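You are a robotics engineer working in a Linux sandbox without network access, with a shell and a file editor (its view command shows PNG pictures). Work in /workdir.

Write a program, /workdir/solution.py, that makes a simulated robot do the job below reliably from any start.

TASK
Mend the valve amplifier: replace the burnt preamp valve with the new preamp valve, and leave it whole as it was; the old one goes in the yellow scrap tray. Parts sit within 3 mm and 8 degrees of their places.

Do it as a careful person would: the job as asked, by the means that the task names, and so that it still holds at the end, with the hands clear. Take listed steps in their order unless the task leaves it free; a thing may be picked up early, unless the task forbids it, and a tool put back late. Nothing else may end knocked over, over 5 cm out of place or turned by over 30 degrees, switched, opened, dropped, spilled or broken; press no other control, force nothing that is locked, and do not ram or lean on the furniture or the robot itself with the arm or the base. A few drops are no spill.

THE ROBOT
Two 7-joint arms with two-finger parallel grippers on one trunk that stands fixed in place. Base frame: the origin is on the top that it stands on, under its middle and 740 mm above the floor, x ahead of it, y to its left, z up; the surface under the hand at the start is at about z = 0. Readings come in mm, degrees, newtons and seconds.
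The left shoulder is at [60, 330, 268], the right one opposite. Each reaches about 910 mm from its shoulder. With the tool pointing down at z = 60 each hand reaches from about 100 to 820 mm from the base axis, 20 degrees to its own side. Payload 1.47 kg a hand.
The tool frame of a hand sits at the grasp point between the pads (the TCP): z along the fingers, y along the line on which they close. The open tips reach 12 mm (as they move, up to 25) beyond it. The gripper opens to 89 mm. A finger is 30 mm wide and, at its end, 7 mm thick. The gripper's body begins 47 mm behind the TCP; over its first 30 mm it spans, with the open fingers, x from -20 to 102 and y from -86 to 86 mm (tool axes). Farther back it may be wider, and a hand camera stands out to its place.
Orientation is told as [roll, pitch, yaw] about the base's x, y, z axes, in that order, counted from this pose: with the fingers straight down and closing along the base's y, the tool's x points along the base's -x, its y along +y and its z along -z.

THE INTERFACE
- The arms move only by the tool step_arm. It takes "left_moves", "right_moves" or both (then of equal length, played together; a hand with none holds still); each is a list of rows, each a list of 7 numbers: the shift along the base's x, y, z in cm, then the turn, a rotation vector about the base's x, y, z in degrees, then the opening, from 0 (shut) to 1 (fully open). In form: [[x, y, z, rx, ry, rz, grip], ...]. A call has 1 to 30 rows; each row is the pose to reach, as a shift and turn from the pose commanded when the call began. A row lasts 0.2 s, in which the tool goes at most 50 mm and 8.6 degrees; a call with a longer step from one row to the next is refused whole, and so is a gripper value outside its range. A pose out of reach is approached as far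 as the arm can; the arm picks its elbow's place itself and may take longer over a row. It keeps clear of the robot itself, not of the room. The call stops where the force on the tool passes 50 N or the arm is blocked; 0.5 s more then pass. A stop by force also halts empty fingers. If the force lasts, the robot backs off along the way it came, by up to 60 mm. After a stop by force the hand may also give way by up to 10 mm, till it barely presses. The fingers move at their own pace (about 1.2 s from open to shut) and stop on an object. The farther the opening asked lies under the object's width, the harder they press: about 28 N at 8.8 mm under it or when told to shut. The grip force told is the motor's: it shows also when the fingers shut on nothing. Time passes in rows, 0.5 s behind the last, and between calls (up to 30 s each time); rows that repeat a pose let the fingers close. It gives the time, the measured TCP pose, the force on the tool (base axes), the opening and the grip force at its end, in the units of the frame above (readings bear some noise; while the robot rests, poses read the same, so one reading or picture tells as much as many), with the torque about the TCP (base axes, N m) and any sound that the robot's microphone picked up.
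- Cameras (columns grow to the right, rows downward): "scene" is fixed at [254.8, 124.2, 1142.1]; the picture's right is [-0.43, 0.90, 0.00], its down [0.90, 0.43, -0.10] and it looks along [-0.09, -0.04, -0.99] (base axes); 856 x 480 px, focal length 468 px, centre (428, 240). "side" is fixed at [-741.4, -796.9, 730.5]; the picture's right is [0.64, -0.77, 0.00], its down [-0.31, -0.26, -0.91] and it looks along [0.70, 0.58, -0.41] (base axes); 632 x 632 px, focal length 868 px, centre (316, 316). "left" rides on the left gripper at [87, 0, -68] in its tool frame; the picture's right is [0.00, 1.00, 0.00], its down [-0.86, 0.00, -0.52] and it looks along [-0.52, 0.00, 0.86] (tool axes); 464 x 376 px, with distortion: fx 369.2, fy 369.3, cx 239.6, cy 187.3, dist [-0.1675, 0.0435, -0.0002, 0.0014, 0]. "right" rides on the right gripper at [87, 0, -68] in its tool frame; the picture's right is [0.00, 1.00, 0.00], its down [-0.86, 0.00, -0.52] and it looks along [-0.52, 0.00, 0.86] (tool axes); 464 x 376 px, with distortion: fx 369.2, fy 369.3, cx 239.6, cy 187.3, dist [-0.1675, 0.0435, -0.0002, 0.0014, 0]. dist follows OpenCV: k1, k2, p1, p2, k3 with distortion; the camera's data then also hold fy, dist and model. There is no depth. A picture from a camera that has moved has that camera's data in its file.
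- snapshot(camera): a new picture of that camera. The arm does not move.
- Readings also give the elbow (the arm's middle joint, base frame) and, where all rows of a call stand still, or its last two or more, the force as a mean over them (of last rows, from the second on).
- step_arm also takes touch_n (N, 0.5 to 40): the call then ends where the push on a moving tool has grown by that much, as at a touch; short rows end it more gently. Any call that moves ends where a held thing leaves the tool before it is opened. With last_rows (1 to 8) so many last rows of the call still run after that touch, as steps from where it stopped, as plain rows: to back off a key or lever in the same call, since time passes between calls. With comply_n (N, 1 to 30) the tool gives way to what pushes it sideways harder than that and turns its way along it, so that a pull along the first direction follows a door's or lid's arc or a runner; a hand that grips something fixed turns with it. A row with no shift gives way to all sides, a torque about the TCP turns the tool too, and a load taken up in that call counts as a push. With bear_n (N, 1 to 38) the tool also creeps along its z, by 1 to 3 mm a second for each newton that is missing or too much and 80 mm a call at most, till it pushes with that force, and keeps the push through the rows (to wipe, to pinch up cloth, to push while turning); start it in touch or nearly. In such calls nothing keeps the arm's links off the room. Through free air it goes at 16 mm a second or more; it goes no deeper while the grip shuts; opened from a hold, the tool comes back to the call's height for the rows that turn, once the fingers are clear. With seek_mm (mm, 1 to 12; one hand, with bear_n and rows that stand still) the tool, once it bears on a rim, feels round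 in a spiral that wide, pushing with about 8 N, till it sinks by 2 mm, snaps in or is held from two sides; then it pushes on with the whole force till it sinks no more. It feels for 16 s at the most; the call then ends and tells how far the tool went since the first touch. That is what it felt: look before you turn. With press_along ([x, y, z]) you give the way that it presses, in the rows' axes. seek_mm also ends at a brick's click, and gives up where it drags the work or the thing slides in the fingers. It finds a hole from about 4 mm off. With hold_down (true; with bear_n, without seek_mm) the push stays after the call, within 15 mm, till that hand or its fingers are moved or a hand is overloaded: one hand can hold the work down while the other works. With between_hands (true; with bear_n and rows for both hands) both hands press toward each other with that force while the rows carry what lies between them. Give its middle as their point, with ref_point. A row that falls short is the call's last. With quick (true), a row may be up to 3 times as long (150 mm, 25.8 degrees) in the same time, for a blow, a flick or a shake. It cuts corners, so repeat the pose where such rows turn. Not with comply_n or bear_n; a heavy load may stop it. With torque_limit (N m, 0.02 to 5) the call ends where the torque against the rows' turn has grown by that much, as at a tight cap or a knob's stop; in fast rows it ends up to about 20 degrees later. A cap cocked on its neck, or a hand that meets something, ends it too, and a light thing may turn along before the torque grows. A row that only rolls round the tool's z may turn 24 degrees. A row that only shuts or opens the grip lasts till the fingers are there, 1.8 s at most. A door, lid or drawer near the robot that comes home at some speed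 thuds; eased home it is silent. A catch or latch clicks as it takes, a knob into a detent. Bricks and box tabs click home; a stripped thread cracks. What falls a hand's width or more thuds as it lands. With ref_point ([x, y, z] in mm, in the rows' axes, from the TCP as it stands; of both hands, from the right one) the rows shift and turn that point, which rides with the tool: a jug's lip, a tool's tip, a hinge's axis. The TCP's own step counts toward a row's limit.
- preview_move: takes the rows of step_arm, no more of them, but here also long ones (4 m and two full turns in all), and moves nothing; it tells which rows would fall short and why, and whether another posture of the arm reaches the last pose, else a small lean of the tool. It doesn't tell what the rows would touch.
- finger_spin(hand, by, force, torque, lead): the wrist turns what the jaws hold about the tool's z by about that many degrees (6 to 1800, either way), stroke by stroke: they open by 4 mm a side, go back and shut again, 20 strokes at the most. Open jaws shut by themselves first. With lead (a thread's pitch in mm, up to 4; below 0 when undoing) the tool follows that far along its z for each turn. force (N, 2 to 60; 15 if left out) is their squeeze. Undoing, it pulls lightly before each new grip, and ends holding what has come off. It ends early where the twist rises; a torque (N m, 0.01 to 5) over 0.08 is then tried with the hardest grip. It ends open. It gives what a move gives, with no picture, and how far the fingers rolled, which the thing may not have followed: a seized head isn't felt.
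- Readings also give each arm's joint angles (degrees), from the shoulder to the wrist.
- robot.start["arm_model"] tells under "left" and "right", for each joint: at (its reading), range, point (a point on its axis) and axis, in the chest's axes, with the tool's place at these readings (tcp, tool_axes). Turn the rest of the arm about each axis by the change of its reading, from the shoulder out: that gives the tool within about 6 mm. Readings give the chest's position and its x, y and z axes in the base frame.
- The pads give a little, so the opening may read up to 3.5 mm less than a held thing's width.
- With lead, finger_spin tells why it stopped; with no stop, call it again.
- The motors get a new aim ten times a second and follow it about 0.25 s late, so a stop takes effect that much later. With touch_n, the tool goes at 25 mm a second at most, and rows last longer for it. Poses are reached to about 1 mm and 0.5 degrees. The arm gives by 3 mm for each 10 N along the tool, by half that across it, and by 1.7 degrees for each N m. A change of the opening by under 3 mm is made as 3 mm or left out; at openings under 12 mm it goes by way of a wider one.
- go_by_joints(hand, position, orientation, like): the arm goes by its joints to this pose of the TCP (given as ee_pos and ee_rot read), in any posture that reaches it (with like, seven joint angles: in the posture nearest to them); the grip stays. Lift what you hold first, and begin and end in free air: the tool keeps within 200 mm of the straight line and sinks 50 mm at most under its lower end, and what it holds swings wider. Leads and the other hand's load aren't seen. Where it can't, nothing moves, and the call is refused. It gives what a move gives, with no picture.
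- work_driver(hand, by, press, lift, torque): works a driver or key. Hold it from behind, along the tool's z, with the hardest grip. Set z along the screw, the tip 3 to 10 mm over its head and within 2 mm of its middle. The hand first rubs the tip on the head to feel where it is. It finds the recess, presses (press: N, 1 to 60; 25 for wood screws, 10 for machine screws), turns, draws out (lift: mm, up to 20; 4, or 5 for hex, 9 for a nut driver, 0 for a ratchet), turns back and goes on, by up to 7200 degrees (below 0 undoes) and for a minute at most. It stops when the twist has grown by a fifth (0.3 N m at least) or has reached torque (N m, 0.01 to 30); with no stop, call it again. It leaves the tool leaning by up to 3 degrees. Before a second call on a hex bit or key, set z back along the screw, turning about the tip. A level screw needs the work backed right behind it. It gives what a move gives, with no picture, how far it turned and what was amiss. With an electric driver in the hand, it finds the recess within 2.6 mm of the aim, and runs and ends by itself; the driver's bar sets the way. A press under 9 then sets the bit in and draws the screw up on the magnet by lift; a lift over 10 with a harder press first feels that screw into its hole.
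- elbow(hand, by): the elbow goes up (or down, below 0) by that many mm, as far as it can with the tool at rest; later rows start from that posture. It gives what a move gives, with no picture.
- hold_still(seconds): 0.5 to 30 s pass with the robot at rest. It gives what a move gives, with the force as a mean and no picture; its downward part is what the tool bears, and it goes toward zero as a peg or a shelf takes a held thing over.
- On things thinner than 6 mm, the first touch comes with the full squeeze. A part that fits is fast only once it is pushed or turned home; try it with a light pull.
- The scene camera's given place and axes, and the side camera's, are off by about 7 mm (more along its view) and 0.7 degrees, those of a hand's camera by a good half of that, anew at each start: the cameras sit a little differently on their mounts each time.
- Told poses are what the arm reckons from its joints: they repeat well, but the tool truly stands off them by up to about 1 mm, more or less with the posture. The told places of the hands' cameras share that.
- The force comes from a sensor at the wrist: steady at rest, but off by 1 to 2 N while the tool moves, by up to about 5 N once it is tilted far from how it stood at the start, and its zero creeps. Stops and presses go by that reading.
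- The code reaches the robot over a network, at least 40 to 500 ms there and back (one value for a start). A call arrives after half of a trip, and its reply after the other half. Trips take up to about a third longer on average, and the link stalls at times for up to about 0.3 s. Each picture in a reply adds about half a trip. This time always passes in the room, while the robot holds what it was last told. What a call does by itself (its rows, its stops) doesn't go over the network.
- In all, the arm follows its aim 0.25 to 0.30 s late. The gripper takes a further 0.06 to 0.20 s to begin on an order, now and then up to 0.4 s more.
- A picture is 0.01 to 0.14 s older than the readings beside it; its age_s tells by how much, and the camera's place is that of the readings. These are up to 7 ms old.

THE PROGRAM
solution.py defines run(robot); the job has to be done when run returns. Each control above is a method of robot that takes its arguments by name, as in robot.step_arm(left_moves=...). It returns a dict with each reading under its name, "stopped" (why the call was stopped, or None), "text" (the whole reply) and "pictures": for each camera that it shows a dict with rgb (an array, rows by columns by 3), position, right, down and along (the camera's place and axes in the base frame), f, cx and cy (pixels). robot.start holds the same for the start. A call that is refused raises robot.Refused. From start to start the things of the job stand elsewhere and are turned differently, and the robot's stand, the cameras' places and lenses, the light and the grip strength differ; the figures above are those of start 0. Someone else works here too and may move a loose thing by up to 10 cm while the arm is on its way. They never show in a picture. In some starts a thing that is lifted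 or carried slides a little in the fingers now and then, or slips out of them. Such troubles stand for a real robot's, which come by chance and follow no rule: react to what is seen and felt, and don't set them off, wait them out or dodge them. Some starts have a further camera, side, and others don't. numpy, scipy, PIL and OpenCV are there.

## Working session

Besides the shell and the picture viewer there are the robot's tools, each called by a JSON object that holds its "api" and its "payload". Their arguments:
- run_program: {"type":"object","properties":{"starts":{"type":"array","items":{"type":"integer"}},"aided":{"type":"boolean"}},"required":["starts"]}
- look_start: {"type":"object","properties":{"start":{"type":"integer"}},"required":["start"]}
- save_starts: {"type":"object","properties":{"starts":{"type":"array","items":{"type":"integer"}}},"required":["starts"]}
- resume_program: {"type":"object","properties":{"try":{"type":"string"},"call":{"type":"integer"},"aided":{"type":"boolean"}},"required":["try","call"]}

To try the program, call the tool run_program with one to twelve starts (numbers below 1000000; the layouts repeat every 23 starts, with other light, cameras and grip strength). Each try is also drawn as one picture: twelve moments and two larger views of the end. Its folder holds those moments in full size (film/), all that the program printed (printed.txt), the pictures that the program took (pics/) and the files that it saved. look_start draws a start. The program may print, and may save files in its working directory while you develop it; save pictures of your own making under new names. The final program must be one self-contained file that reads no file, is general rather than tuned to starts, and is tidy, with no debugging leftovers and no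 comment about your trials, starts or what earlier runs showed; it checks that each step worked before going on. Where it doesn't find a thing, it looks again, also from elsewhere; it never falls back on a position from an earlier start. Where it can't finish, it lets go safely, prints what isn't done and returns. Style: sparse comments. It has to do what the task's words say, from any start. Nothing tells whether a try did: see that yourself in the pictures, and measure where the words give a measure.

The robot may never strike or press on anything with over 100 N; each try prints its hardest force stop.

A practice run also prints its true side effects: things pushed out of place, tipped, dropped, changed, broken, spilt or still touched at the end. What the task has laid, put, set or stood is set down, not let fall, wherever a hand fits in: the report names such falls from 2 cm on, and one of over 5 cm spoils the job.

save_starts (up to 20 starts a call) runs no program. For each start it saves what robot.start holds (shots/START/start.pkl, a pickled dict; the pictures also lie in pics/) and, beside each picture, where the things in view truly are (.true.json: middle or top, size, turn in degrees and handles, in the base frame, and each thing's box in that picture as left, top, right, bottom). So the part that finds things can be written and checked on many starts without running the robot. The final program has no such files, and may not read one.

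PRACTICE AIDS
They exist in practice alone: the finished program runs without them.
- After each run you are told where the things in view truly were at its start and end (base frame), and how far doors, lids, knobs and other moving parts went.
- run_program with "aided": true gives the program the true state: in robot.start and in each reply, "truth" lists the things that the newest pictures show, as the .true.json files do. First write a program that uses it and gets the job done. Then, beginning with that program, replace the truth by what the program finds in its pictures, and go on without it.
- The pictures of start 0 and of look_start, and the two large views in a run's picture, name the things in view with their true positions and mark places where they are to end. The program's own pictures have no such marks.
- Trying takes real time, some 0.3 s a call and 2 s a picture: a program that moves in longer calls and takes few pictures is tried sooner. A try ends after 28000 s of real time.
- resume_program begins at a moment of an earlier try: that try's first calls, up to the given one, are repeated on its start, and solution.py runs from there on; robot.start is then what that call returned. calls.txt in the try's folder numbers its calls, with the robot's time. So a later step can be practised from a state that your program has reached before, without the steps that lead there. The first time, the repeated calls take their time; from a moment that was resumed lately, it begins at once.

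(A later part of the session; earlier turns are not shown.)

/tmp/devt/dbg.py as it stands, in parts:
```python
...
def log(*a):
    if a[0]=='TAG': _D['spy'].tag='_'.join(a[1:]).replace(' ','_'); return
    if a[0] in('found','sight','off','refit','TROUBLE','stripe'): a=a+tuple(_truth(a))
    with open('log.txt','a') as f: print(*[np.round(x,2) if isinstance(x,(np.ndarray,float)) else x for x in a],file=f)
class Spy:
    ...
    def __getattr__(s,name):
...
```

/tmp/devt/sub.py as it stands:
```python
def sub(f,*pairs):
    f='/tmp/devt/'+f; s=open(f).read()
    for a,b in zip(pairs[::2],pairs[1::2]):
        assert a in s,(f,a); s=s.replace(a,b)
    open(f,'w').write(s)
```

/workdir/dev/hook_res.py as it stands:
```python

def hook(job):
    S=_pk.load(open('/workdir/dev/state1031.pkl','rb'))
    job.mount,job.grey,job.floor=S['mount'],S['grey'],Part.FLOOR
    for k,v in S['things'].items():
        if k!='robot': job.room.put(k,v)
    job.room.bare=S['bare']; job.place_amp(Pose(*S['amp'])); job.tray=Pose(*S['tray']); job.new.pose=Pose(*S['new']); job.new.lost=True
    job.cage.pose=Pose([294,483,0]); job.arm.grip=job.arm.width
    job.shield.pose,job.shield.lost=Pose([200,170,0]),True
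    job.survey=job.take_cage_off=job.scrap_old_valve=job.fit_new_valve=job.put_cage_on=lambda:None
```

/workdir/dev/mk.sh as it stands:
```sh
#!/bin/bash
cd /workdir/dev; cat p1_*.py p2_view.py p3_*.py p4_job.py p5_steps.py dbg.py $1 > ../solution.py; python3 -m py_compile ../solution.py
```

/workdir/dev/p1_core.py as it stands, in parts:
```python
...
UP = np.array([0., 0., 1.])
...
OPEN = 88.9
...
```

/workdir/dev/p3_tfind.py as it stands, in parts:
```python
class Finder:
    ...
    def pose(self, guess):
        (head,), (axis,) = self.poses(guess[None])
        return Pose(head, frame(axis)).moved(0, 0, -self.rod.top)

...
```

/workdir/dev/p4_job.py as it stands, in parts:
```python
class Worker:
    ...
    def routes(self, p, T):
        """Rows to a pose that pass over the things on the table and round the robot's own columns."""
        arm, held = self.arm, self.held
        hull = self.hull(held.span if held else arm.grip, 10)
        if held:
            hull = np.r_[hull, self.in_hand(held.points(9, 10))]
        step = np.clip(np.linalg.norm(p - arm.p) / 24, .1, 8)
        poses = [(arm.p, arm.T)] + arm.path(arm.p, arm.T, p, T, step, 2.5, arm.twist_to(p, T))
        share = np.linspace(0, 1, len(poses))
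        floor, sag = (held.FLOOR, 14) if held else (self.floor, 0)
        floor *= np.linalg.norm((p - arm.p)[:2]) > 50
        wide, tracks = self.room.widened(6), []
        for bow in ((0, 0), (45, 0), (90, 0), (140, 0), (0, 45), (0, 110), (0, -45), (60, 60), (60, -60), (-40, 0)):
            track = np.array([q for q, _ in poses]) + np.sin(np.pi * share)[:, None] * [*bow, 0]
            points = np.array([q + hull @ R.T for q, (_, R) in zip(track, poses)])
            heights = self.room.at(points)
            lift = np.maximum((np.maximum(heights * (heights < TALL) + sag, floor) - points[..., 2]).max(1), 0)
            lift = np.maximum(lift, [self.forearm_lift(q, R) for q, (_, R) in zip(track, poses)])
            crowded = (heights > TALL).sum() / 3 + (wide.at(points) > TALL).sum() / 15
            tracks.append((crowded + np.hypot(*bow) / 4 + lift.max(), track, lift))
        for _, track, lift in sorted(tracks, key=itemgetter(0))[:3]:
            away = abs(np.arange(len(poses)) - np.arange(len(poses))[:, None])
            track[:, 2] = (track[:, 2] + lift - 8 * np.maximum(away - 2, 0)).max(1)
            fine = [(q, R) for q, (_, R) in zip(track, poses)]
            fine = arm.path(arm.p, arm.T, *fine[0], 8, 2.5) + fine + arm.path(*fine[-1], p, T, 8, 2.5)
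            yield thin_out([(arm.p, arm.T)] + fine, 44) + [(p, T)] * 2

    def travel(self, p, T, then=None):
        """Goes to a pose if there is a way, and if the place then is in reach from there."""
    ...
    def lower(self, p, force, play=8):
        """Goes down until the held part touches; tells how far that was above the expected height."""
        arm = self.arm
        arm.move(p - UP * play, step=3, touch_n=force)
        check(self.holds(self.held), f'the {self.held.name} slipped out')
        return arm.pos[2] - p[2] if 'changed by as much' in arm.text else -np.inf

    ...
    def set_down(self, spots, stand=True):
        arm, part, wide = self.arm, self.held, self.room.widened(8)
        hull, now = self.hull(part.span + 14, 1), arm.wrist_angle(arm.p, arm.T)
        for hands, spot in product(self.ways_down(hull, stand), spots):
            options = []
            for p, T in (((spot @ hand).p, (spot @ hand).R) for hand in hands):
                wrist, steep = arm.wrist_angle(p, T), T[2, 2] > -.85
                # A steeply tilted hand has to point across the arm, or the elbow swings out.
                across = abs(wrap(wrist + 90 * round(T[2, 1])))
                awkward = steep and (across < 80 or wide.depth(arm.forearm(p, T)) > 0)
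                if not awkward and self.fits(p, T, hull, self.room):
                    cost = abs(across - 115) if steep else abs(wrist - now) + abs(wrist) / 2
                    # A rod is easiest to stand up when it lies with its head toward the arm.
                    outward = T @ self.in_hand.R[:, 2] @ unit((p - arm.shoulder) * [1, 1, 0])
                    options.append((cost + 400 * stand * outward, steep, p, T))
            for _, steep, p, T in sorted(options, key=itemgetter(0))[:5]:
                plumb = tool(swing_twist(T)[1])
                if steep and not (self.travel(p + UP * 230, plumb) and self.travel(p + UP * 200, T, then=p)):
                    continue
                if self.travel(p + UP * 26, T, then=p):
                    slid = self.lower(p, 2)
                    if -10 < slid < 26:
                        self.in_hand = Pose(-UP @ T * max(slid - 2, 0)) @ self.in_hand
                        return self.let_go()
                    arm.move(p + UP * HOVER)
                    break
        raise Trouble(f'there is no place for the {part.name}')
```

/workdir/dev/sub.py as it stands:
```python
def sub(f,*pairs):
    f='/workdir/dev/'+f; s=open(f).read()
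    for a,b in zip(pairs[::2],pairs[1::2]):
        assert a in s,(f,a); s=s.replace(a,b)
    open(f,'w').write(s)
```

```bash
cd /workdir/runs/055_start1031; grep -vE "preview|snap " log.txt | sed "s/\['head pan, tilt: \[[-0-9., ]*\]'//" | awk '/^812 /{f=1} f' | cut -c1-235 | grep -v elbo | sed -n 1,100p
```

```text
812 step l t 706.0 [192.2, 698.4, 73.7] [0.0, -31.8, -170.7] F [-0.2, 0.2, 0.3] M [-0.05, -0.04, 0.04] w 44.0 J [-49, 15, -8, 126, -24, 62, -33]  ]
813 step l t 708.9 [191.9, 698.2, 31.5] [0.0, -31.9, -170.7] F [-0.1, 0.1, 0.4] M [-0.04, -0.05, 0.03] w 44.0 J [-49, 21, -8, 126, -24, 56, -31] {'touch_n': 4} ]
814 step l t 710.5 [192.0, 698.3, 31.7] [-0.1, -31.9, -170.7] F [-0.2, 0.2, 0.7] M [-0.05, -0.05, 0.02] w 25.5 J [-49, 21, -8, 126, -24, 56, -31]  ]
815 step l t 713.2 [192.1, 698.4, 57.4] [0.0, -31.8, -170.7] F [-0.1, 0.2, 0.2] M [-0.06, -0.04, 0.04] w 24.0 J [-49, 17, -8, 126, -24, 60, -32]  ]
817 step l t 714.8 [191.9, 698.4, 61.2] [-1.1, -31.4, -168.6] F [-0.1, 0.2, 0.0] M [-0.06, -0.03, 0.03] w 0.0 J [-49, 16, -9, 126, -24, 60, -31]  , 'stopped in row 1 (left hand): the held thing left the tool; the commanded pose is now 
TROUBLE the arm was stopped on its way | T [177.0, 687.0, 13.0] -77.0 90
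818 step l t 717.7 [191.6, 697.7, 161.5] [-1.1, -31.4, -168.7] F [-0.1, 0.1, 0.3] M [-0.03, -0.03, 0.01] w 0.0 J [-48, 5, -9, 122, -22, 74, -36]  ]
819 step l t 719.6 [191.6, 697.8, 161.3] [-1.1, -31.4, -168.7] F [-0.1, 0.0, 0.2] M [-0.03, -0.03, 0.0] w 55.5 J [-48, 5, -9, 122, -22, 75, -36]  ]
821 step l t 724.0 [162.7, 775.0, 251.4] [0.1, 0.1, -74.8] F [-0.2, 0.1, 0.2] M [-0.03, -0.02, 0.01] w 55.5 J [-56, -3, -20, 116, -1, 66, 29]  ]
824 step l t 728.9 [263.8, 696.6, 251.2] [-0.1, 0.0, -179.9] F [-0.3, 0.1, 0.1] M [-0.03, -0.05, 0.02] w 55.5 J [-41, -11, -18, 124, -3, 66, -57]  ]
827 step l t 732.9 [203.2, 620.1, 251.9] [-0.1, 0.3, 105.1] F [-0.2, 0.3, 0.3] M [-0.08, -0.02, 0.03] w 55.5 J [-36, -32, -23, 140, -12, 70, -126]  ]
lead [205.97 692.58   0.    12.39  90.  ] 5.22
830 step l t 739.0 [126.6, 698.8, 138.1] [0.0, -0.1, 109.9] F [-0.1, 0.2, 0.3] M [-0.04, -0.02, 0.02] w 55.5 J [-37, -14, -41, 144, -12, 47, -139]  ]
834 step l t 743.4 [191.1, 678.2, 123.3] [0.0, 0.0, 150.1] F [-0.3, 0.1, 0.3] M [-0.04, -0.04, 0.01] w 55.5 J [-38, -10, -31, 145, -8, 43, -93]  ]
837 step l t 748.0 [186.2, 698.8, 123.4] [0.2, -0.1, -119.9] F [-0.1, 0.2, 0.1] M [-0.04, -0.02, 0.03] w 55.5 J [-45, -6, -25, 142, -3, 43, -8]  ]
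found [204.66 692.91   0.    12.71  90.  ] 6.86 | T [177.0, 687.0, 13.0] -77.0 90
839 step l t 756.0 [186.2, 698.8, 123.4] [0.2, -0.1, -119.9] F [-0.1, 0.3, 0.2] M [-0.06, -0.01, 0.03] w 43.5 J [-45, -6, -25, 142, -3, 43, -8]  ]
841 step l t 759.4 [186.5, 688.2, 72.7] [0.0, -32.0, -167.2] F [-0.1, 0.3, 0.6] M [-0.06, -0.05, 0.04] w 43.5 J [-39, 15, -19, 127, -20, 62, -33]  ]
grasp 87.44 44 [185.53 688.59  31.23] [ -46.23   -5.15 -161.21] 42.0
sight -15.71 | T [177.0, 687.0, 13.0] -77.0 90
843 step l t 761.4 [186.4, 688.1, 132.9] [0.0, -31.9, -167.2] F [0.0, 0.2, 0.3] M [-0.04, -0.03, 0.04] w 43.5 J [-38, 8, -19, 125, -20, 71, -35]  ]
844 step l t 762.9 [186.4, 688.2, 133.2] [0.0, -32.0, -167.2] F [-0.1, 0.3, 0.5] M [-0.04, -0.05, 0.04] w 55.5 J [-38, 8, -19, 125, -20, 71, -35]  ]
846 step l t 767.3 [156.0, 763.6, 236.8] [-0.1, -0.2, -74.9] F [0.0, 0.1, 0.2] M [-0.01, -0.01, 0.03] w 55.5 J [-47, -5, -29, 120, -3, 64, 30]  ]
849 step l t 772.2 [257.0, 686.8, 235.9] [0.1, 0.0, -179.9] F [-0.3, 0.4, 0.2] M [-0.09, -0.03, 0.02] w 55.5 J [-35, -13, -23, 128, -5, 64, -56]  ]
852 step l t 776.3 [197.5, 609.7, 236.0] [0.0, 0.0, 105.0] F [-0.1, 0.4, 0.3] M [-0.09, 0.0, 0.02] w 55.5 J [-27, -37, -30, 144, -19, 70, -120]  ]
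lead [205.72 693.29   0.    13.42  90.  ] 6.14
855 step l t 782.2 [127.4, 698.5, 137.4] [0.0, 0.0, 109.8] F [-0.1, 0.2, 0.3] M [-0.05, 0.0, 0.03] w 55.5 J [-26, -17, -52, 143, -18, 48, -135]  ]
859 step l t 786.9 [191.1, 679.0, 123.4] [0.2, -0.2, 149.7] F [-0.3, 0.2, 0.2] M [-0.04, -0.02, 0.02] w 55.5 J [-42, -10, -27, 145, -6, 43, -94]  ]
862 step l t 791.5 [185.9, 699.3, 123.1] [0.0, -0.2, -119.9] F [-0.2, 0.2, 0.2] M [-0.06, -0.03, 0.02] w 55.5 J [-49, -6, -22, 142, -3, 43, -8]  ]
found [204.91 692.46   0.    11.54  90.  ] 6.75 | T [177.0, 687.0, 13.0] -77.0 90
864 step l t 799.6 [185.8, 699.3, 123.1] [0.0, -0.2, -120.0] F [-0.2, 0.2, 0.1] M [-0.07, -0.03, 0.02] w 43.5 J [-49, -6, -22, 142, -3, 43, -8]  ]
866 step l t 802.9 [185.9, 689.0, 72.7] [-0.1, -32.1, -168.4] F [-0.2, 0.1, 0.6] M [-0.02, -0.07, 0.03] w 43.5 J [-43, 14, -15, 128, -21, 62, -33]  ]
grasp 87.45 44 [185.7  688.54  31.23] [ -46.54   -4.7  -162.3 ] 42.0
sight -14.17 | T [177.0, 687.0, 13.0] -77.0 90
868 step l t 804.7 [185.7, 689.0, 72.8] [-0.1, -32.1, -168.3] F [-0.3, 0.3, 0.5] M [-0.04, -0.07, 0.05] w 43.5 J [-43, 14, -15, 128, -21, 62, -33]  ]
869 step l t 807.6 [185.5, 689.0, 31.7] [-0.1, -32.1, -168.3] F [-0.3, 0.2, 0.5] M [-0.05, -0.07, 0.04] w 43.5 J [-46, 20, -12, 128, -22, 56, -30] {'touch_n': 4} ]
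870 step l t 809.9 [185.7, 689.2, 31.5] [-0.1, -32.1, -168.3] F [-0.4, 0.1, 3.0] M [-0.04, -0.05, 0.04] w 26.0 J [-46, 20, -12, 128, -22, 56, -30]  ]
871 step l t 812.5 [185.8, 688.4, 57.2] [-0.1, -32.1, -168.3] F [-0.2, 0.2, 0.1] M [-0.05, -0.04, 0.04] w 26.0 J [-46, 16, -12, 128, -22, 60, -31]  ]
873 step l t 818.6 [180.7, 652.3, 264.3] [-0.7, 1.4, -7.3] F [-0.3, 0.2, 0.0] M [-0.05, -0.03, 0.01] w 25.5 J [-55, -25, -11, 134, -6, 71, 109]  ]
874 step l t 819.8 [180.2, 651.3, 267.3] [0.0, 0.1, 0.2] F [-0.3, 0.4, 0.0] M [-0.08, -0.02, 0.01] w 25.5 J [-56, -26, -10, 135, -5, 71, 115]  ]
876 step l t 823.2 [181.3, 651.4, 237.4] [-0.1, 58.0, -0.1] F [-0.1, 0.2, 0.4] M [-0.05, -0.08, 0.03] w 25.5 J [-51, 6, 8, 119, -36, 102, 145]  ]
878 step l t 825.8 [179.2, 650.8, 63.2] [-0.1, 58.0, 0.0] F [-0.1, 0.1, 0.5] M [-0.03, -0.09, 0.02] w 25.5 J [-52, 25, 7, 123, -39, 83, 160]  ]
879 step l t 828.9 [180.9, 651.6, 38.0] [0.0, 58.0, 0.0] F [0.2, 0.2, 1.1] M [-0.01, -0.09, 0.03] w 25.5 J [-52, 29, 7, 122, -40, 80, 162] {'touch_n': 2} , "stopped in row 11 (left hand): the force on the tool changed by as much as was
880 step l t 830.3 [180.7, 651.5, 37.9] [0.0, 58.0, 0.0] F [0.0, 0.1, 0.6] M [-0.02, -0.07, 0.03] w 39.5 J [-52, 29, 7, 122, -40, 80, 162]  ]
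881 step l t 832.4 [180.8, 650.9, 93.4] [-0.1, 58.0, 0.0] F [-0.1, 0.1, 0.4] M [-0.03, -0.06, 0.03] w 39.5 J [-51, 21, 6, 124, -38, 85, 157]  ]
882 step l t 838.5 [180.9, 651.0, 93.3] [-0.1, 58.0, 0.0] F [0.0, 0.1, 0.4] M [-0.03, -0.04, 0.03] w 43.5 J [-51, 21, 6, 124, -38, 85, 157]  ]
884 step l t 841.8 [162.0, 651.7, 93.2] [-0.2, 0.1, 0.0] F [0.0, 0.2, 0.2] M [-0.04, 0.01, 0.02] w 43.5 J [-63, -11, -9, 154, -3, 37, 110]  ]
grasp 13.68 44 [162.4  651.57  51.47] [0.  0.  0.1] 42.0
refit shield 1 [-1.09 -0.6  -0.   -0.    0.   -0.  ] 0.84 | T [162.0, 651.0, 29.0] 82.0 0
886 step l t 843.6 [161.7, 650.8, 93.1] [-0.2, 0.1, 0.0] F [0.0, 0.3, 0.3] M [-0.06, 0.0, 0.02] w 43.5 J [-63, -11, -9, 154, -3, 37, 110]  ]
887 step l t 846.5 [161.2, 651.1, 51.9] [-0.2, 0.1, 0.0] F [-0.1, 0.4, 0.3] M [-0.08, -0.02, 0.02] w 43.5 J [-62, -4, -10, 155, -1, 28, 108] {'touch_n': 4} ]
888 step l t 848.2 [161.2, 651.0, 51.6] [-0.2, 0.1, 0.0] F [-0.1, 0.3, 0.2] M [-0.07, -0.01, 0.03] w 25.5 J [-62, -4, -10, 156, -1, 28, 108]  ]
refit shield 1 [ 0.53 -0.07  0.   -0.    0.    0.  ] 0.86 | T [162.0, 650.0, 29.0] 81.0 0
890 step l t 851.4 [161.2, 650.5, 77.5] [-0.2, 0.1, 0.0] F [-0.1, 0.3, 0.0] M [-0.07, -0.01, 0.02] w 25.5 J [-62, -9, -10, 155, -3, 34, 109]  ]
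892 step l t 857.7 [235.9, 415.2, 162.2] [0.3, 0.1, -147.1] F [-0.1, 0.3, 0.1] M [-0.06, -0.01, 0.01] w 25.5 J [-17, -60, -8, 171, -8, 69, 14]  ]
893 step l t 863.0 [176.7, 156.2, 194.4] [-0.2, 0.1, 50.1] F [-0.1, 0.3, 0.2] M [-0.06, 0.01, 0.01] w 25.5 J [61, -57, -5, 164, -4, 72, -69]  ]
894 step l t 865.7 [136.0, 74.4, 190.5] [-0.8, -0.3, 0.1] F [1.2, 2.5, 12.7] M [-0.03, -0.03, 0.02] w 25.5 J [82, -41, -8, 158, -6, 62, -100]  ]
refit socket 1 [ 0.82 -1.14  0.   -0.   -0.    0.  ] 1.0 | T [137.0, 74.0, 141.0] 80.0 2
refit shield 1 [ 0.04  0.    0.11 -0.   -0.32 -0.  ] 0.25 | T [137.0, 74.0, 141.0] 80.0 2
refit shield 1 [ 0.07 -0.    0.11 -0.05 -0.99 -0.  ] 0.23 | T [137.0, 74.0, 141.0] 80.0 2
refit shield 1 [-0.05  0.01  5.07  0.03  5.19 -0.  ] 0.07 | T [137.0, 74.0, 141.0] 80.0 2
refit shield 1 [ 0.69  0.01  8.19 -0.12 -6.66 -0.  ] 0.08 | T [137.0, 74.0, 141.0] 80.0 2
refit shield 1 [-0.5   0.02 12.35  0.17  7.43 -0.  ] 0.12 | T [137.0, 74.0, 141.0] 80.0 2
refit shield 1 [ 0.32  0.05 16.17  0.   -3.5   0.  ] 0.14 | T [137.0, 74.0, 141.0] 80.0 2
refit shield 1 [ 0.07 -0.01  0.13  0.01 -0.9   0.  ] 0.26 | T [137.0, 74.0, 141.0] 80.0 2
TROUBLE the shield is askew in the fingers | T [137.0, 74.0, 141.0] 80.0 2
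896 step l t 868.6 [135.0, 76.8, 252.2] [0.1, 0.2, 0.2] F [0.1, -0.1, 0.0] M [-0.01, 0.02, 0.02] w 25.5 J [82, -43, -7, 148, -5, 74, -101]  ]
898 step l t 872.4 [257.6, 237.1, 77.6] [0.0, -0.1, 45.1] F [-0.2, 0.1, 0.1] M [-0.03, -0.03, 0.01] w 25.5 J [46, -42, -29, 176, -28, 45, -90]  ]
899 step l t 873.6 [258.0, 237.1, 77.5] [0.0, -0.1, 45.1] F [-0.4, 0.2, 0.9] M [-0.04, -0.01, 0.03] w 25.5 J [46, -42, -30, 176, -28, 45, -90] {'touch_n': 2} , "stopped in row 2 (left hand): the force on the tool changed by as much as 
900 step l t 874.7 [258.6, 236.8, 93.6] [0.0, -0.1, 45.1] F [-0.2, 0.4, -0.2] M [-0.07, -0.01, 0.02] w 25.5 J [46, -45, -28, 174, -26, 50, -91]  ]
902 step l t 877.6 [281.8, 193.0, 77.4] [0.1, 0.0, 75.0] F [-1.2, -0.5, 2.9] M [-0.11, 0.03, 0.02] w 25.5 J [48, -27, -20, 169, -15, 37, -62]  ]
903 step l t 878.8 [281.7, 193.0, 77.4] [0.1, -0.1, 75.0] F [-0.3, 0.4, 1.0] M [-0.05, 0.0, 0.02] w 25.5 J [48, -26, -20, 169, -15, 37, -62] {'touch_n': 2} , "stopped in row 2 (left hand): the force on the tool changed by as much as wa
904 step l t 879.9 [282.1, 192.1, 93.3] [0.1, -0.1, 75.0] F [-0.1, 0.2, 0.2] M [-0.03, -0.01, 0.0] w 25.5 J [48, -30, -19, 168, -14, 41, -62]  ]
906 step l t 884.7 [416.6, 393.1, 77.6] [0.1, -0.1, 150.1] F [0.2, 0.2, 0.6] M [-0.05, -0.01, 0.02] w 25.5 J [24, -5, -35, 150, -5, 34, -35]  ]
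907 step l t 885.9 [416.3, 393.1, 77.6] [0.1, -0.1, 150.1] F [-0.2, 0.2, 0.8] M [-0.04, 0.02, 0.02] w 25.5 J [24, -5, -35, 150, -5, 34, -35] {'touch_n': 2} , "stopped in row 2 (left hand): the force on the tool changed by as much as wa
908 step l t 887.0 [417.2, 393.1, 93.3] [0.1, -0.1, 150.1] F [0.0, 0.2, 0.2] M [-0.06, 0.0, 0.03] w 25.5 J [23, -8, -34, 149, -7, 37, -34]  ]
910 step l t 892.9 [291.5, 208.4, 125.8] [-0.2, 0.2, 29.6] F [0.0, 0.3, 0.2] M [-0.05, -0.01, 0.02] w 25.5 J [56, -39, -31, 164, -24, 52, -104]  ]
911 step l t 895.6 [285.0, 141.3, 77.4] [-0.1, 0.1, -15.0] F [-0.4, 0.6, 1.1] M [-0.04, 0.01, 0.01] w 25.5 J [76, -22, -40, 162, -24, 37, -137]  ]
912 step l t 896.8 [285.0, 141.3, 77.4] [-0.1, 0.0, -15.0] F [-0.2, 0.4, 0.7] M [-0.04, -0.04, 0.02] w 25.5 J [76, -22, -40, 162, -24, 37, -137] {'touch_n': 2} , "stopped in row 2 (left hand): the force on the tool changed by as much a
913 step l t 897.9 [285.8, 141.3, 93.2] [-0.2, 0.0, -15.0] F [-0.2, 0.3, 0.1] M [-0.07, -0.02, 0.02] w 25.5 J [75, -25, -39, 161, -24, 41, -137]  ]
916 step l t 905.0 [417.6, 444.9, 78.2] [-0.1, 0.1, 90.1] F [-1.1, -0.4, 3.3] M [-0.07, 0.03, 0.02] w 25.5 J [33, -3, -51, 147, -4, 34, -104]  ]
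917 step l t 906.2 [417.7, 444.9, 78.2] [-0.1, 0.1, 90.0] F [0.0, 0.1, 0.9] M [-0.06, -0.02, 0.02] w 25.5 J [33, -3, -51, 147, -4, 34, -104] {'touch_n': 2} , "stopped in row 2 (left hand): the force on the tool changed by as much as wa
918 step l t 907.3 [415.4, 444.3, 92.5] [-0.1, 0.1, 90.0] F [-0.2, 0.2, 0.0] M [-0.03, -0.02, 0.01] w 25.5 J [32, -7, -50, 147, -9, 37, -100]  ]
921 step l t 912.6 [273.5, 285.2, 78.3] [0.0, 0.1, 60.3] F [-0.5, -0.1, 2.8] M [-0.09, 0.01, 0.02] w 25.5 J [30, -41, -26, 176, -25, 44, -91]  ]
922 step l t 913.9 [273.5, 285.1, 78.0] [0.0, 0.1, 60.3] F [-0.5, 0.1, 0.9] M [-0.05, 0.01, 0.02] w 25.5 J [30, -41, -26, 176, -25, 44, -91] {'touch_n': 2} , "stopped in row 2 (left hand): the force on the tool changed by as much as wa
923 step l t 914.9 [273.0, 285.2, 93.6] [0.0, 0.0, 60.3] F [0.0, 0.0, -0.1] M [-0.02, 0.0, 0.02] w 25.5 J [31, -45, -25, 175, -23, 49, -91]  ]
925 step l t 918.5 [291.9, 39.3, 78.0] [-0.1, 0.0, 30.2] F [-0.3, -0.1, 0.9] M [-0.08, -0.01, 0.03] w 25.5 J [64, -2, -12, 148, -1, 34, -97]  ]
926 step l t 919.6 [291.8, 39.6, 78.0] [-0.1, 0.0, 30.2] F [-0.1, 0.2, 0.8] M [-0.05, -0.02, 0.02] w 25.5 J [64, -3, -12, 148, -1, 34, -97] {'touch_n': 2} , "stopped in row 2 (left hand): the force on the tool changed by as much as was
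927 step l t 920.7 [291.2, 38.9, 92.7] [-0.1, 0.0, 30.2] F [0.0, 0.1, 0.0] M [-0.03, 0.01, 0.02] w 25.5 J [63, -5, -12, 147, -1, 37, -96]  ]
929 step l t 924.5 [294.6, 333.8, 78.2] [-0.1, 0.1, 75.2] F [-0.7, 0.1, 3.8] M [-0.09, 0.03, 0.01] w 25.5 J [21, -36, -30, 173, -26, 42, -87]  ]
930 step l t 925.8 [294.3, 333.8, 78.2] [-0.1, 0.1, 75.1] F [-0.4, 0.3, 0.9] M [-0.03, 0.02, 0.02] w 25.5 J [21, -36, -30, 173, -26, 42, -87] {'touch_n': 2} , "stopped in row 2 (left hand): the force on the tool changed by as much as w
931 step l t 926.9 [294.1, 332.7, 93.2] [-0.1, 0.0, 75.1] F [0.0, 0.2, 0.1] M [-0.05, 0.0, 0.02] w 25.5 J [22, -40, -28, 172, -25, 47, -87]  ]
TROUBLE there is no place for the shield | T [294.0, 333.0, 44.0] 155.0 0
932 step l t 929.9 [294.1, 332.6, 193.6] [-0.1, 0.1, 75.0] F [-0.2, 0.1, 0.0] M [-0.04, -0.02, 0.01] w 25.5 J [23, -53, -21, 161, -18, 70, -88]  ]
934 step l t 933.1 [258.4, 237.3, 78.3] [0.0, -0.1, 45.3] F [-1.1, 1.0, 4.2] M [-0.02, 0.07, 0.01] w 25.5 J [39, -40, -20, 176, -19, 43, -96]  ]
935 step l t 934.5 [258.4, 237.1, 78.3] [0.0, -0.1, 45.4] F [-0.4, 0.2, 1.1] M [-0.04, 0.03, 0.02] w 25.5 J [39, -40, -20, 176, -19, 43, -96] {'touch_n': 2} , "stopped in row 2 (left hand): the force on the tool changed by as much as w
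936 step l t 935.6 [257.8, 238.3, 93.0] [0.0, -0.1, 45.4] F [0.1, 0.2, -0.1] M [-0.03, 0.02, 0.01] w 25.5 J [39, -44, -19, 175, -18, 48, -96]  ]
938 step l t 938.5 [282.3, 191.6, 78.1] [-0.1, 0.0, 75.1] F [-0.5, 0.4, 2.7] M [-0.05, 0.0, 0.01] w 25.5 J [40, -26, -10, 169, -7, 36, -67]  ]
939 step l t 939.7 [282.2, 191.7, 78.2] [0.0, 0.0, 75.0] F [-0.4, 0.2, 1.1] M [-0.05, 0.0, 0.01] w 25.5 J [40, -26, -10, 169, -7, 36, -67] {'touch_n': 2} , "stopped in row 2 (left hand): the force on the tool changed by as much as was 
940 step l t 940.8 [282.0, 192.9, 93.2] [0.0, 0.0, 75.0] F [0.0, 0.1, -0.1] M [-0.05, 0.01, 0.02] w 25.5 J [40, -29, -10, 168, -7, 40, -67]  ]
```

```bash
cd /workdir/dev; python3 - <<'E'
from sub import sub
sub('p4_job.py','''        share = np.linspace(0, 1, len(poses))
''','''        straight, share = np.array([q for q, _ in poses]), np.linspace(0, 1, len(poses))
        ends = (straight[[0, -1]] - arm.shoulder) @ [1, 1j, 0]
        arc = np.linspace(*abs(ends), len(poses)) * np.exp(1j * np.linspace(*np.angle(ends), len(poses)))
        arc = np.c_[arm.shoulder[:2] + np.c_[arc.real, arc.imag], straight[:, 2]]
        bows = (0, 0), (45, 0), (90, 0), (140, 0), (0, 45), (0, 110), (0, -45), (60, 60), (60, -60), (-40, 0)
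''','''        for bow in ((0, 0), (45, 0), (90, 0), (140, 0), (0, 45), (0, 110), (0, -45), (60, 60), (60, -60), (-40, 0)):
            track = np.array([q for q, _ in poses]) + np.sin(np.pi * share)[:, None] * [*bow, 0]
''','''        for track in [straight + np.sin(np.pi * share)[:, None] * [*bow, 0] for bow in bows] + [arc]:
''','''crowded + np.hypot(*bow) / 4 + lift.max()''','''crowded + np.linalg.norm(track - straight, axis=1).max() / 4 + lift.max()''',
'''                if self.travel(p + UP * 26, T, then=p):
                    slid = self.lower(p, 2)
                    if -10 < slid < 26:
''','''                if self.travel(p + UP * 35, T, then=p):
                    slid = self.lower(p, 2, 26)
                    if abs(slid) < 33:
''')
E
grep -n "lost" p4_job.py; ./mk.sh hook_res.py
```

```text
120:        if not rod.lost:
155:        rod.lost = not views
188:        part.lost = True
236:        self.held, part.lost = None, part.span != part.width
```

{"api": "resume_program", "payload": {"try": "054_start1031", "call": 52, "aided": true}}

```text
start 1031: the program ran to its end; ended at 441 s after 204 calls; force stops 0; side effects: none; picture: runs/056_start1031/film.png
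truly, at the start (base frame, mm): new preamp valve middle [195.0, -240.0, 10.0], turned 97.0 degrees; valve cage middle [135.0, 20.0, 115.0], turned -90.0 degrees; yellow scrap tray top [265.0, -332.0, 4.0], turned 90.0 degrees; amplifier leaflet middle [443.0, 84.0, 133.0], turned -87.0 degrees; blue mini plug middle [374.0, -222.0, 5.0], turned 90.0 degrees; blue mini plug middle [374.0, -258.0, 5.0], turned 90.0 degrees; blue mini plug middle [374.0, -188.0, 5.0], turned 90.0 degrees; blue mini plug middle [374.0, -292.0, 5.0], turned 90.0 degrees; blue mini plug middle [374.0, -152.0, 5.0], turned 90.0 degrees; yellow scrap tray middle [265.0, -332.0, 13.0], turned -90.0 degrees; blue mini plug middle [374.0, -328.0, 5.0], turned 90.0 degrees; valve amplifier middle [158.0, 20.0, 59.0], turned -90.0 degrees; blue harness lead middle [449.0, -239.0, 2.0]; blue harness lead middle [449.0, -169.0, 2.0]; blue harness lead middle [449.0, -309.0, 2.0]
truly, at the end (base frame, mm): new preamp valve middle [195.0, -240.0, 10.0], turned 97.0 degrees; power valve middle [135.0, 20.0, 100.0], turned -90.0 degrees; rectifier valve middle [135.0, -36.0, 96.0], turned -90.0 degrees; valve shield middle [135.0, 76.0, 89.0], turned 125.0 degrees; valve cage middle [294.0, 483.0, 55.0], turned -90.0 degrees; burnt preamp valve middle [135.0, 76.0, 89.0], turned -90.0 degrees; yellow scrap tray top [265.0, -332.0, 4.0], turned 90.0 degrees; valve amplifier middle [158.0, 20.0, 59.0], turned -90.0 degrees; amplifier leaflet middle [443.0, 84.0, 133.0], turned -87.0 degrees; spare valve board middle [102.0, -213.0, 11.0], turned -91.0 degrees
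The amplifier is mended.
```

```bash
cd /workdir/runs/056_start1031; grep -vE "preview|snap |elbo" log.txt | sed "s/\['head pan, tilt: \[[-0-9., ]*\]'//" | awk '/^grasp/{n++} n>=2' | cut -c1-200 | sed -n 1,26p; grep -c preview log.txt; grep -E "leant|TROUBLE" log.txt | cut -c1-250
```

```text
grasp 300.2 44 [ 51.51 216.5   31.79] [ 13.02 -17.08  73.84] 42.0
sight -9.12 | T [60.0, 248.0, 13.0] -14.0 90
97 step l t 230.1 [51.2, 216.7, 73.6] [0.0, -20.0, 74.4] F [-0.3, 0.1, 0.0] M [-0.01, -0.01, -0.01] w 44.0 J [134, -59, -48, 177, -38, 79, 23]  ]
98 step l t 232.9 [51.7, 216.6, 30.8] [0.0, -20.0, 74.5] F [-0.2, 0.2, 0.0] M [-0.02, 0.0, -0.01] w 44.0 J [137, -47, -58, 179, -47, 65, 24] {'touch_n': 4} ]
99 step l t 234.7 [51.7, 216.6, 30.7] [0.0, -20.0, 74.5] F [-0.2, 0.0, 0.0] M [-0.01, 0.01, 0.0] w 25.5 J [137, -47, -58, 179, -47, 65, 24]  ]
100 step l t 237.3 [51.9, 216.0, 57.5] [-0.1, -19.5, 74.4] F [0.1, -2.3, -3.7] M [-0.25, 0.03, -0.07] w 25.5 J [134, -56, -51, 178, -41, 74, 23]  ]
103 step l t 245.2 [284.5, 284.5, 180.9] [-5.9, 7.9, -142.0] F [-0.1, 0.0, -0.2] M [0.01, 0.0, 0.02] w 25.5 J [43, -52, -20, 162, -27, 72, 79]  ]
104 step l t 250.3 [179.0, 651.3, 293.6] [-0.1, 0.1, 0.3] F [0.0, 0.1, -0.1] M [-0.01, 0.01, 0.02] w 25.5 J [-10, -40, -44, 129, -27, 83, 137]  ]
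107 step l t 255.5 [179.7, 651.7, 263.9] [0.3, 70.1, 0.6] F [0.2, 0.1, 0.3] M [-0.01, -0.05, 0.02] w 25.5 J [-37, 11, -2, 114, -40, 112, 145]  ]
109 step l t 258.1 [179.2, 651.4, 98.1] [0.4, 70.1, 0.7] F [0.0, 0.1, 0.3] M [-0.01, -0.05, 0.02] w 25.5 J [-39, 29, -2, 117, -38, 94, 158]  ]
110 step l t 262.4 [179.6, 651.4, 53.2] [0.4, 70.1, 0.7] F [0.0, 0.0, 0.3] M [0.0, -0.05, 0.01] w 25.5 J [-39, 36, -3, 116, -37, 90, 161] {'touch_n': 2} , "stopped in row 18 (left hand): the force on 
111 step l t 263.9 [179.7, 651.3, 53.4] [0.4, 70.1, 0.7] F [0.0, 0.0, 0.4] M [0.0, -0.05, -0.01] w 39.5 J [-39, 36, -3, 116, -37, 90, 161]  ]
112 step l t 265.8 [179.4, 650.6, 95.6] [0.4, 70.1, 0.7] F [0.1, 0.0, 0.3] M [-0.01, -0.02, 0.0] w 39.5 J [-38, 30, -3, 117, -37, 93, 158]  ]
113 step l t 270.8 [179.5, 650.7, 95.5] [0.4, 70.1, 0.7] F [0.1, 0.0, 0.4] M [-0.01, -0.04, 0.01] w 43.5 J [-38, 30, -3, 117, -37, 93, 158]  ]
115 step l t 274.3 [162.0, 652.1, 82.5] [0.0, 0.2, -0.1] F [0.1, 0.1, 0.1] M [-0.01, 0.01, 0.0] w 43.5 J [-53, -10, -19, 154, -6, 35, 112]  ]
grasp 13.68 44 [161.9  651.37  40.51] [0.  0.  0.1] 42.0
refit shield 1 [-0.41  1.25 -0.   -0.    0.    0.  ] 0.05 | T [144.0, 651.0, 13.0] -88.0 90
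refit shield 1 [ 4.7 -0.8  0.   0.   0.   0. ] 0.04 | T [144.0, 651.0, 13.0] -88.0 90
117 step l t 276.3 [161.8, 651.8, 143.0] [0.1, 0.1, -0.1] F [0.0, 0.2, 0.2] M [-0.02, 0.02, 0.0] w 43.5 J [-54, -19, -17, 150, -8, 48, 114]  ]
118 step l t 277.8 [161.8, 651.7, 142.6] [0.0, 0.2, -0.1] F [-0.1, 0.0, 0.0] M [-0.01, 0.0, 0.0] w 55.5 J [-54, -19, -17, 150, -8, 48, 114]  ]
120 step l t 280.3 [158.8, 543.0, 241.3] [0.0, 0.2, 24.9] F [-0.1, 0.3, 0.1] M [-0.05, -0.02, 0.0] w 55.5 J [-61, -50, -2, 154, -2, 76, 142]  ]
123 step l t 283.1 [82.5, 652.4, 241.0] [-0.1, 0.1, -0.1] F [0.1, 0.0, 0.2] M [-0.01, 0.02, 0.01] w 55.5 J [-60, -32, -22, 141, -12, 68, 105]  ]
126 step l t 288.2 [182.9, 728.7, 241.2] [-0.1, 0.2, -105.0] F [0.0, 0.0, 0.0] M [-0.01, 0.01, 0.01] w 55.5 J [-33, -13, -36, 126, -8, 64, 9]  ]
lead [172.04 651.49   0.     2.51  90.  ] 6.02
130 step l t 296.7 [130.0, 654.8, 124.0] [0.0, -0.1, -15.0] F [-0.1, 0.1, 0.2] M [-0.03, 0.0, 0.02] w 55.5 J [-50, -19, -28, 153, -12, 44, 97]  ]
133 step l t 301.3 [147.4, 665.2, 122.9] [-0.2, -0.1, -105.1] F [-0.2, 0.1, 0.1] M [0.0, -0.02, 0.01] w 55.5 J [-34, -18, -41, 150, -17, 45, 13]  ]
27
```

```bash
cd /workdir/dev; cat > hook_shield.py <<'E'

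def hook(job):
    rng=np.random.default_rng(int(job.robot.start['pictures']['left']['rgb'].sum()))
    spy=job.robot; real=spy.__getattr__('step_arm')
    plan=[rng.uniform(15,150)]; back=rng.random()<.4
    log('PLAN',plan,back); st=dict(on=not back)
    def step(**kw):
        part=job.held; rows=kw['left_moves']
        if plan and st['on'] and part is job.shield and len(kw)==1 and rows[0][6]==0 and len(rows)>2:
            ds=np.linalg.norm(job.arm.p[:2]+10*np.array(rows)[:,:2]-job.socket.pose.p[:2],axis=1)
            if ds.max()>plan[0]>min(ds.min(),np.linalg.norm(job.arm.p[:2]-job.socket.pose.p[:2])):
                k=max(int(np.argmin(abs(ds-plan[0])))-1,0); plan.clear()
                rows=rows[:k]+[r[:6]+[(part.span+12)/OPEN] for r in (rows+rows[-1:]*2)[k:k+2]]
                real(left_moves=rows); o=real(left_moves=[[0,0,0,0,0,0,0]]); log('DROP',part.name,o['left_ee_pos'])
                return dict(o,stopped='left the tool')
        return real(**kw)
    spy.step_arm=step
    job.scrap_old_valve=lambda:st.update(on=True)
    job.fit_new_valve=job.put_cage_on=lambda:None
E
./mk.sh hook_shield.py
```

```text
(no output)
```

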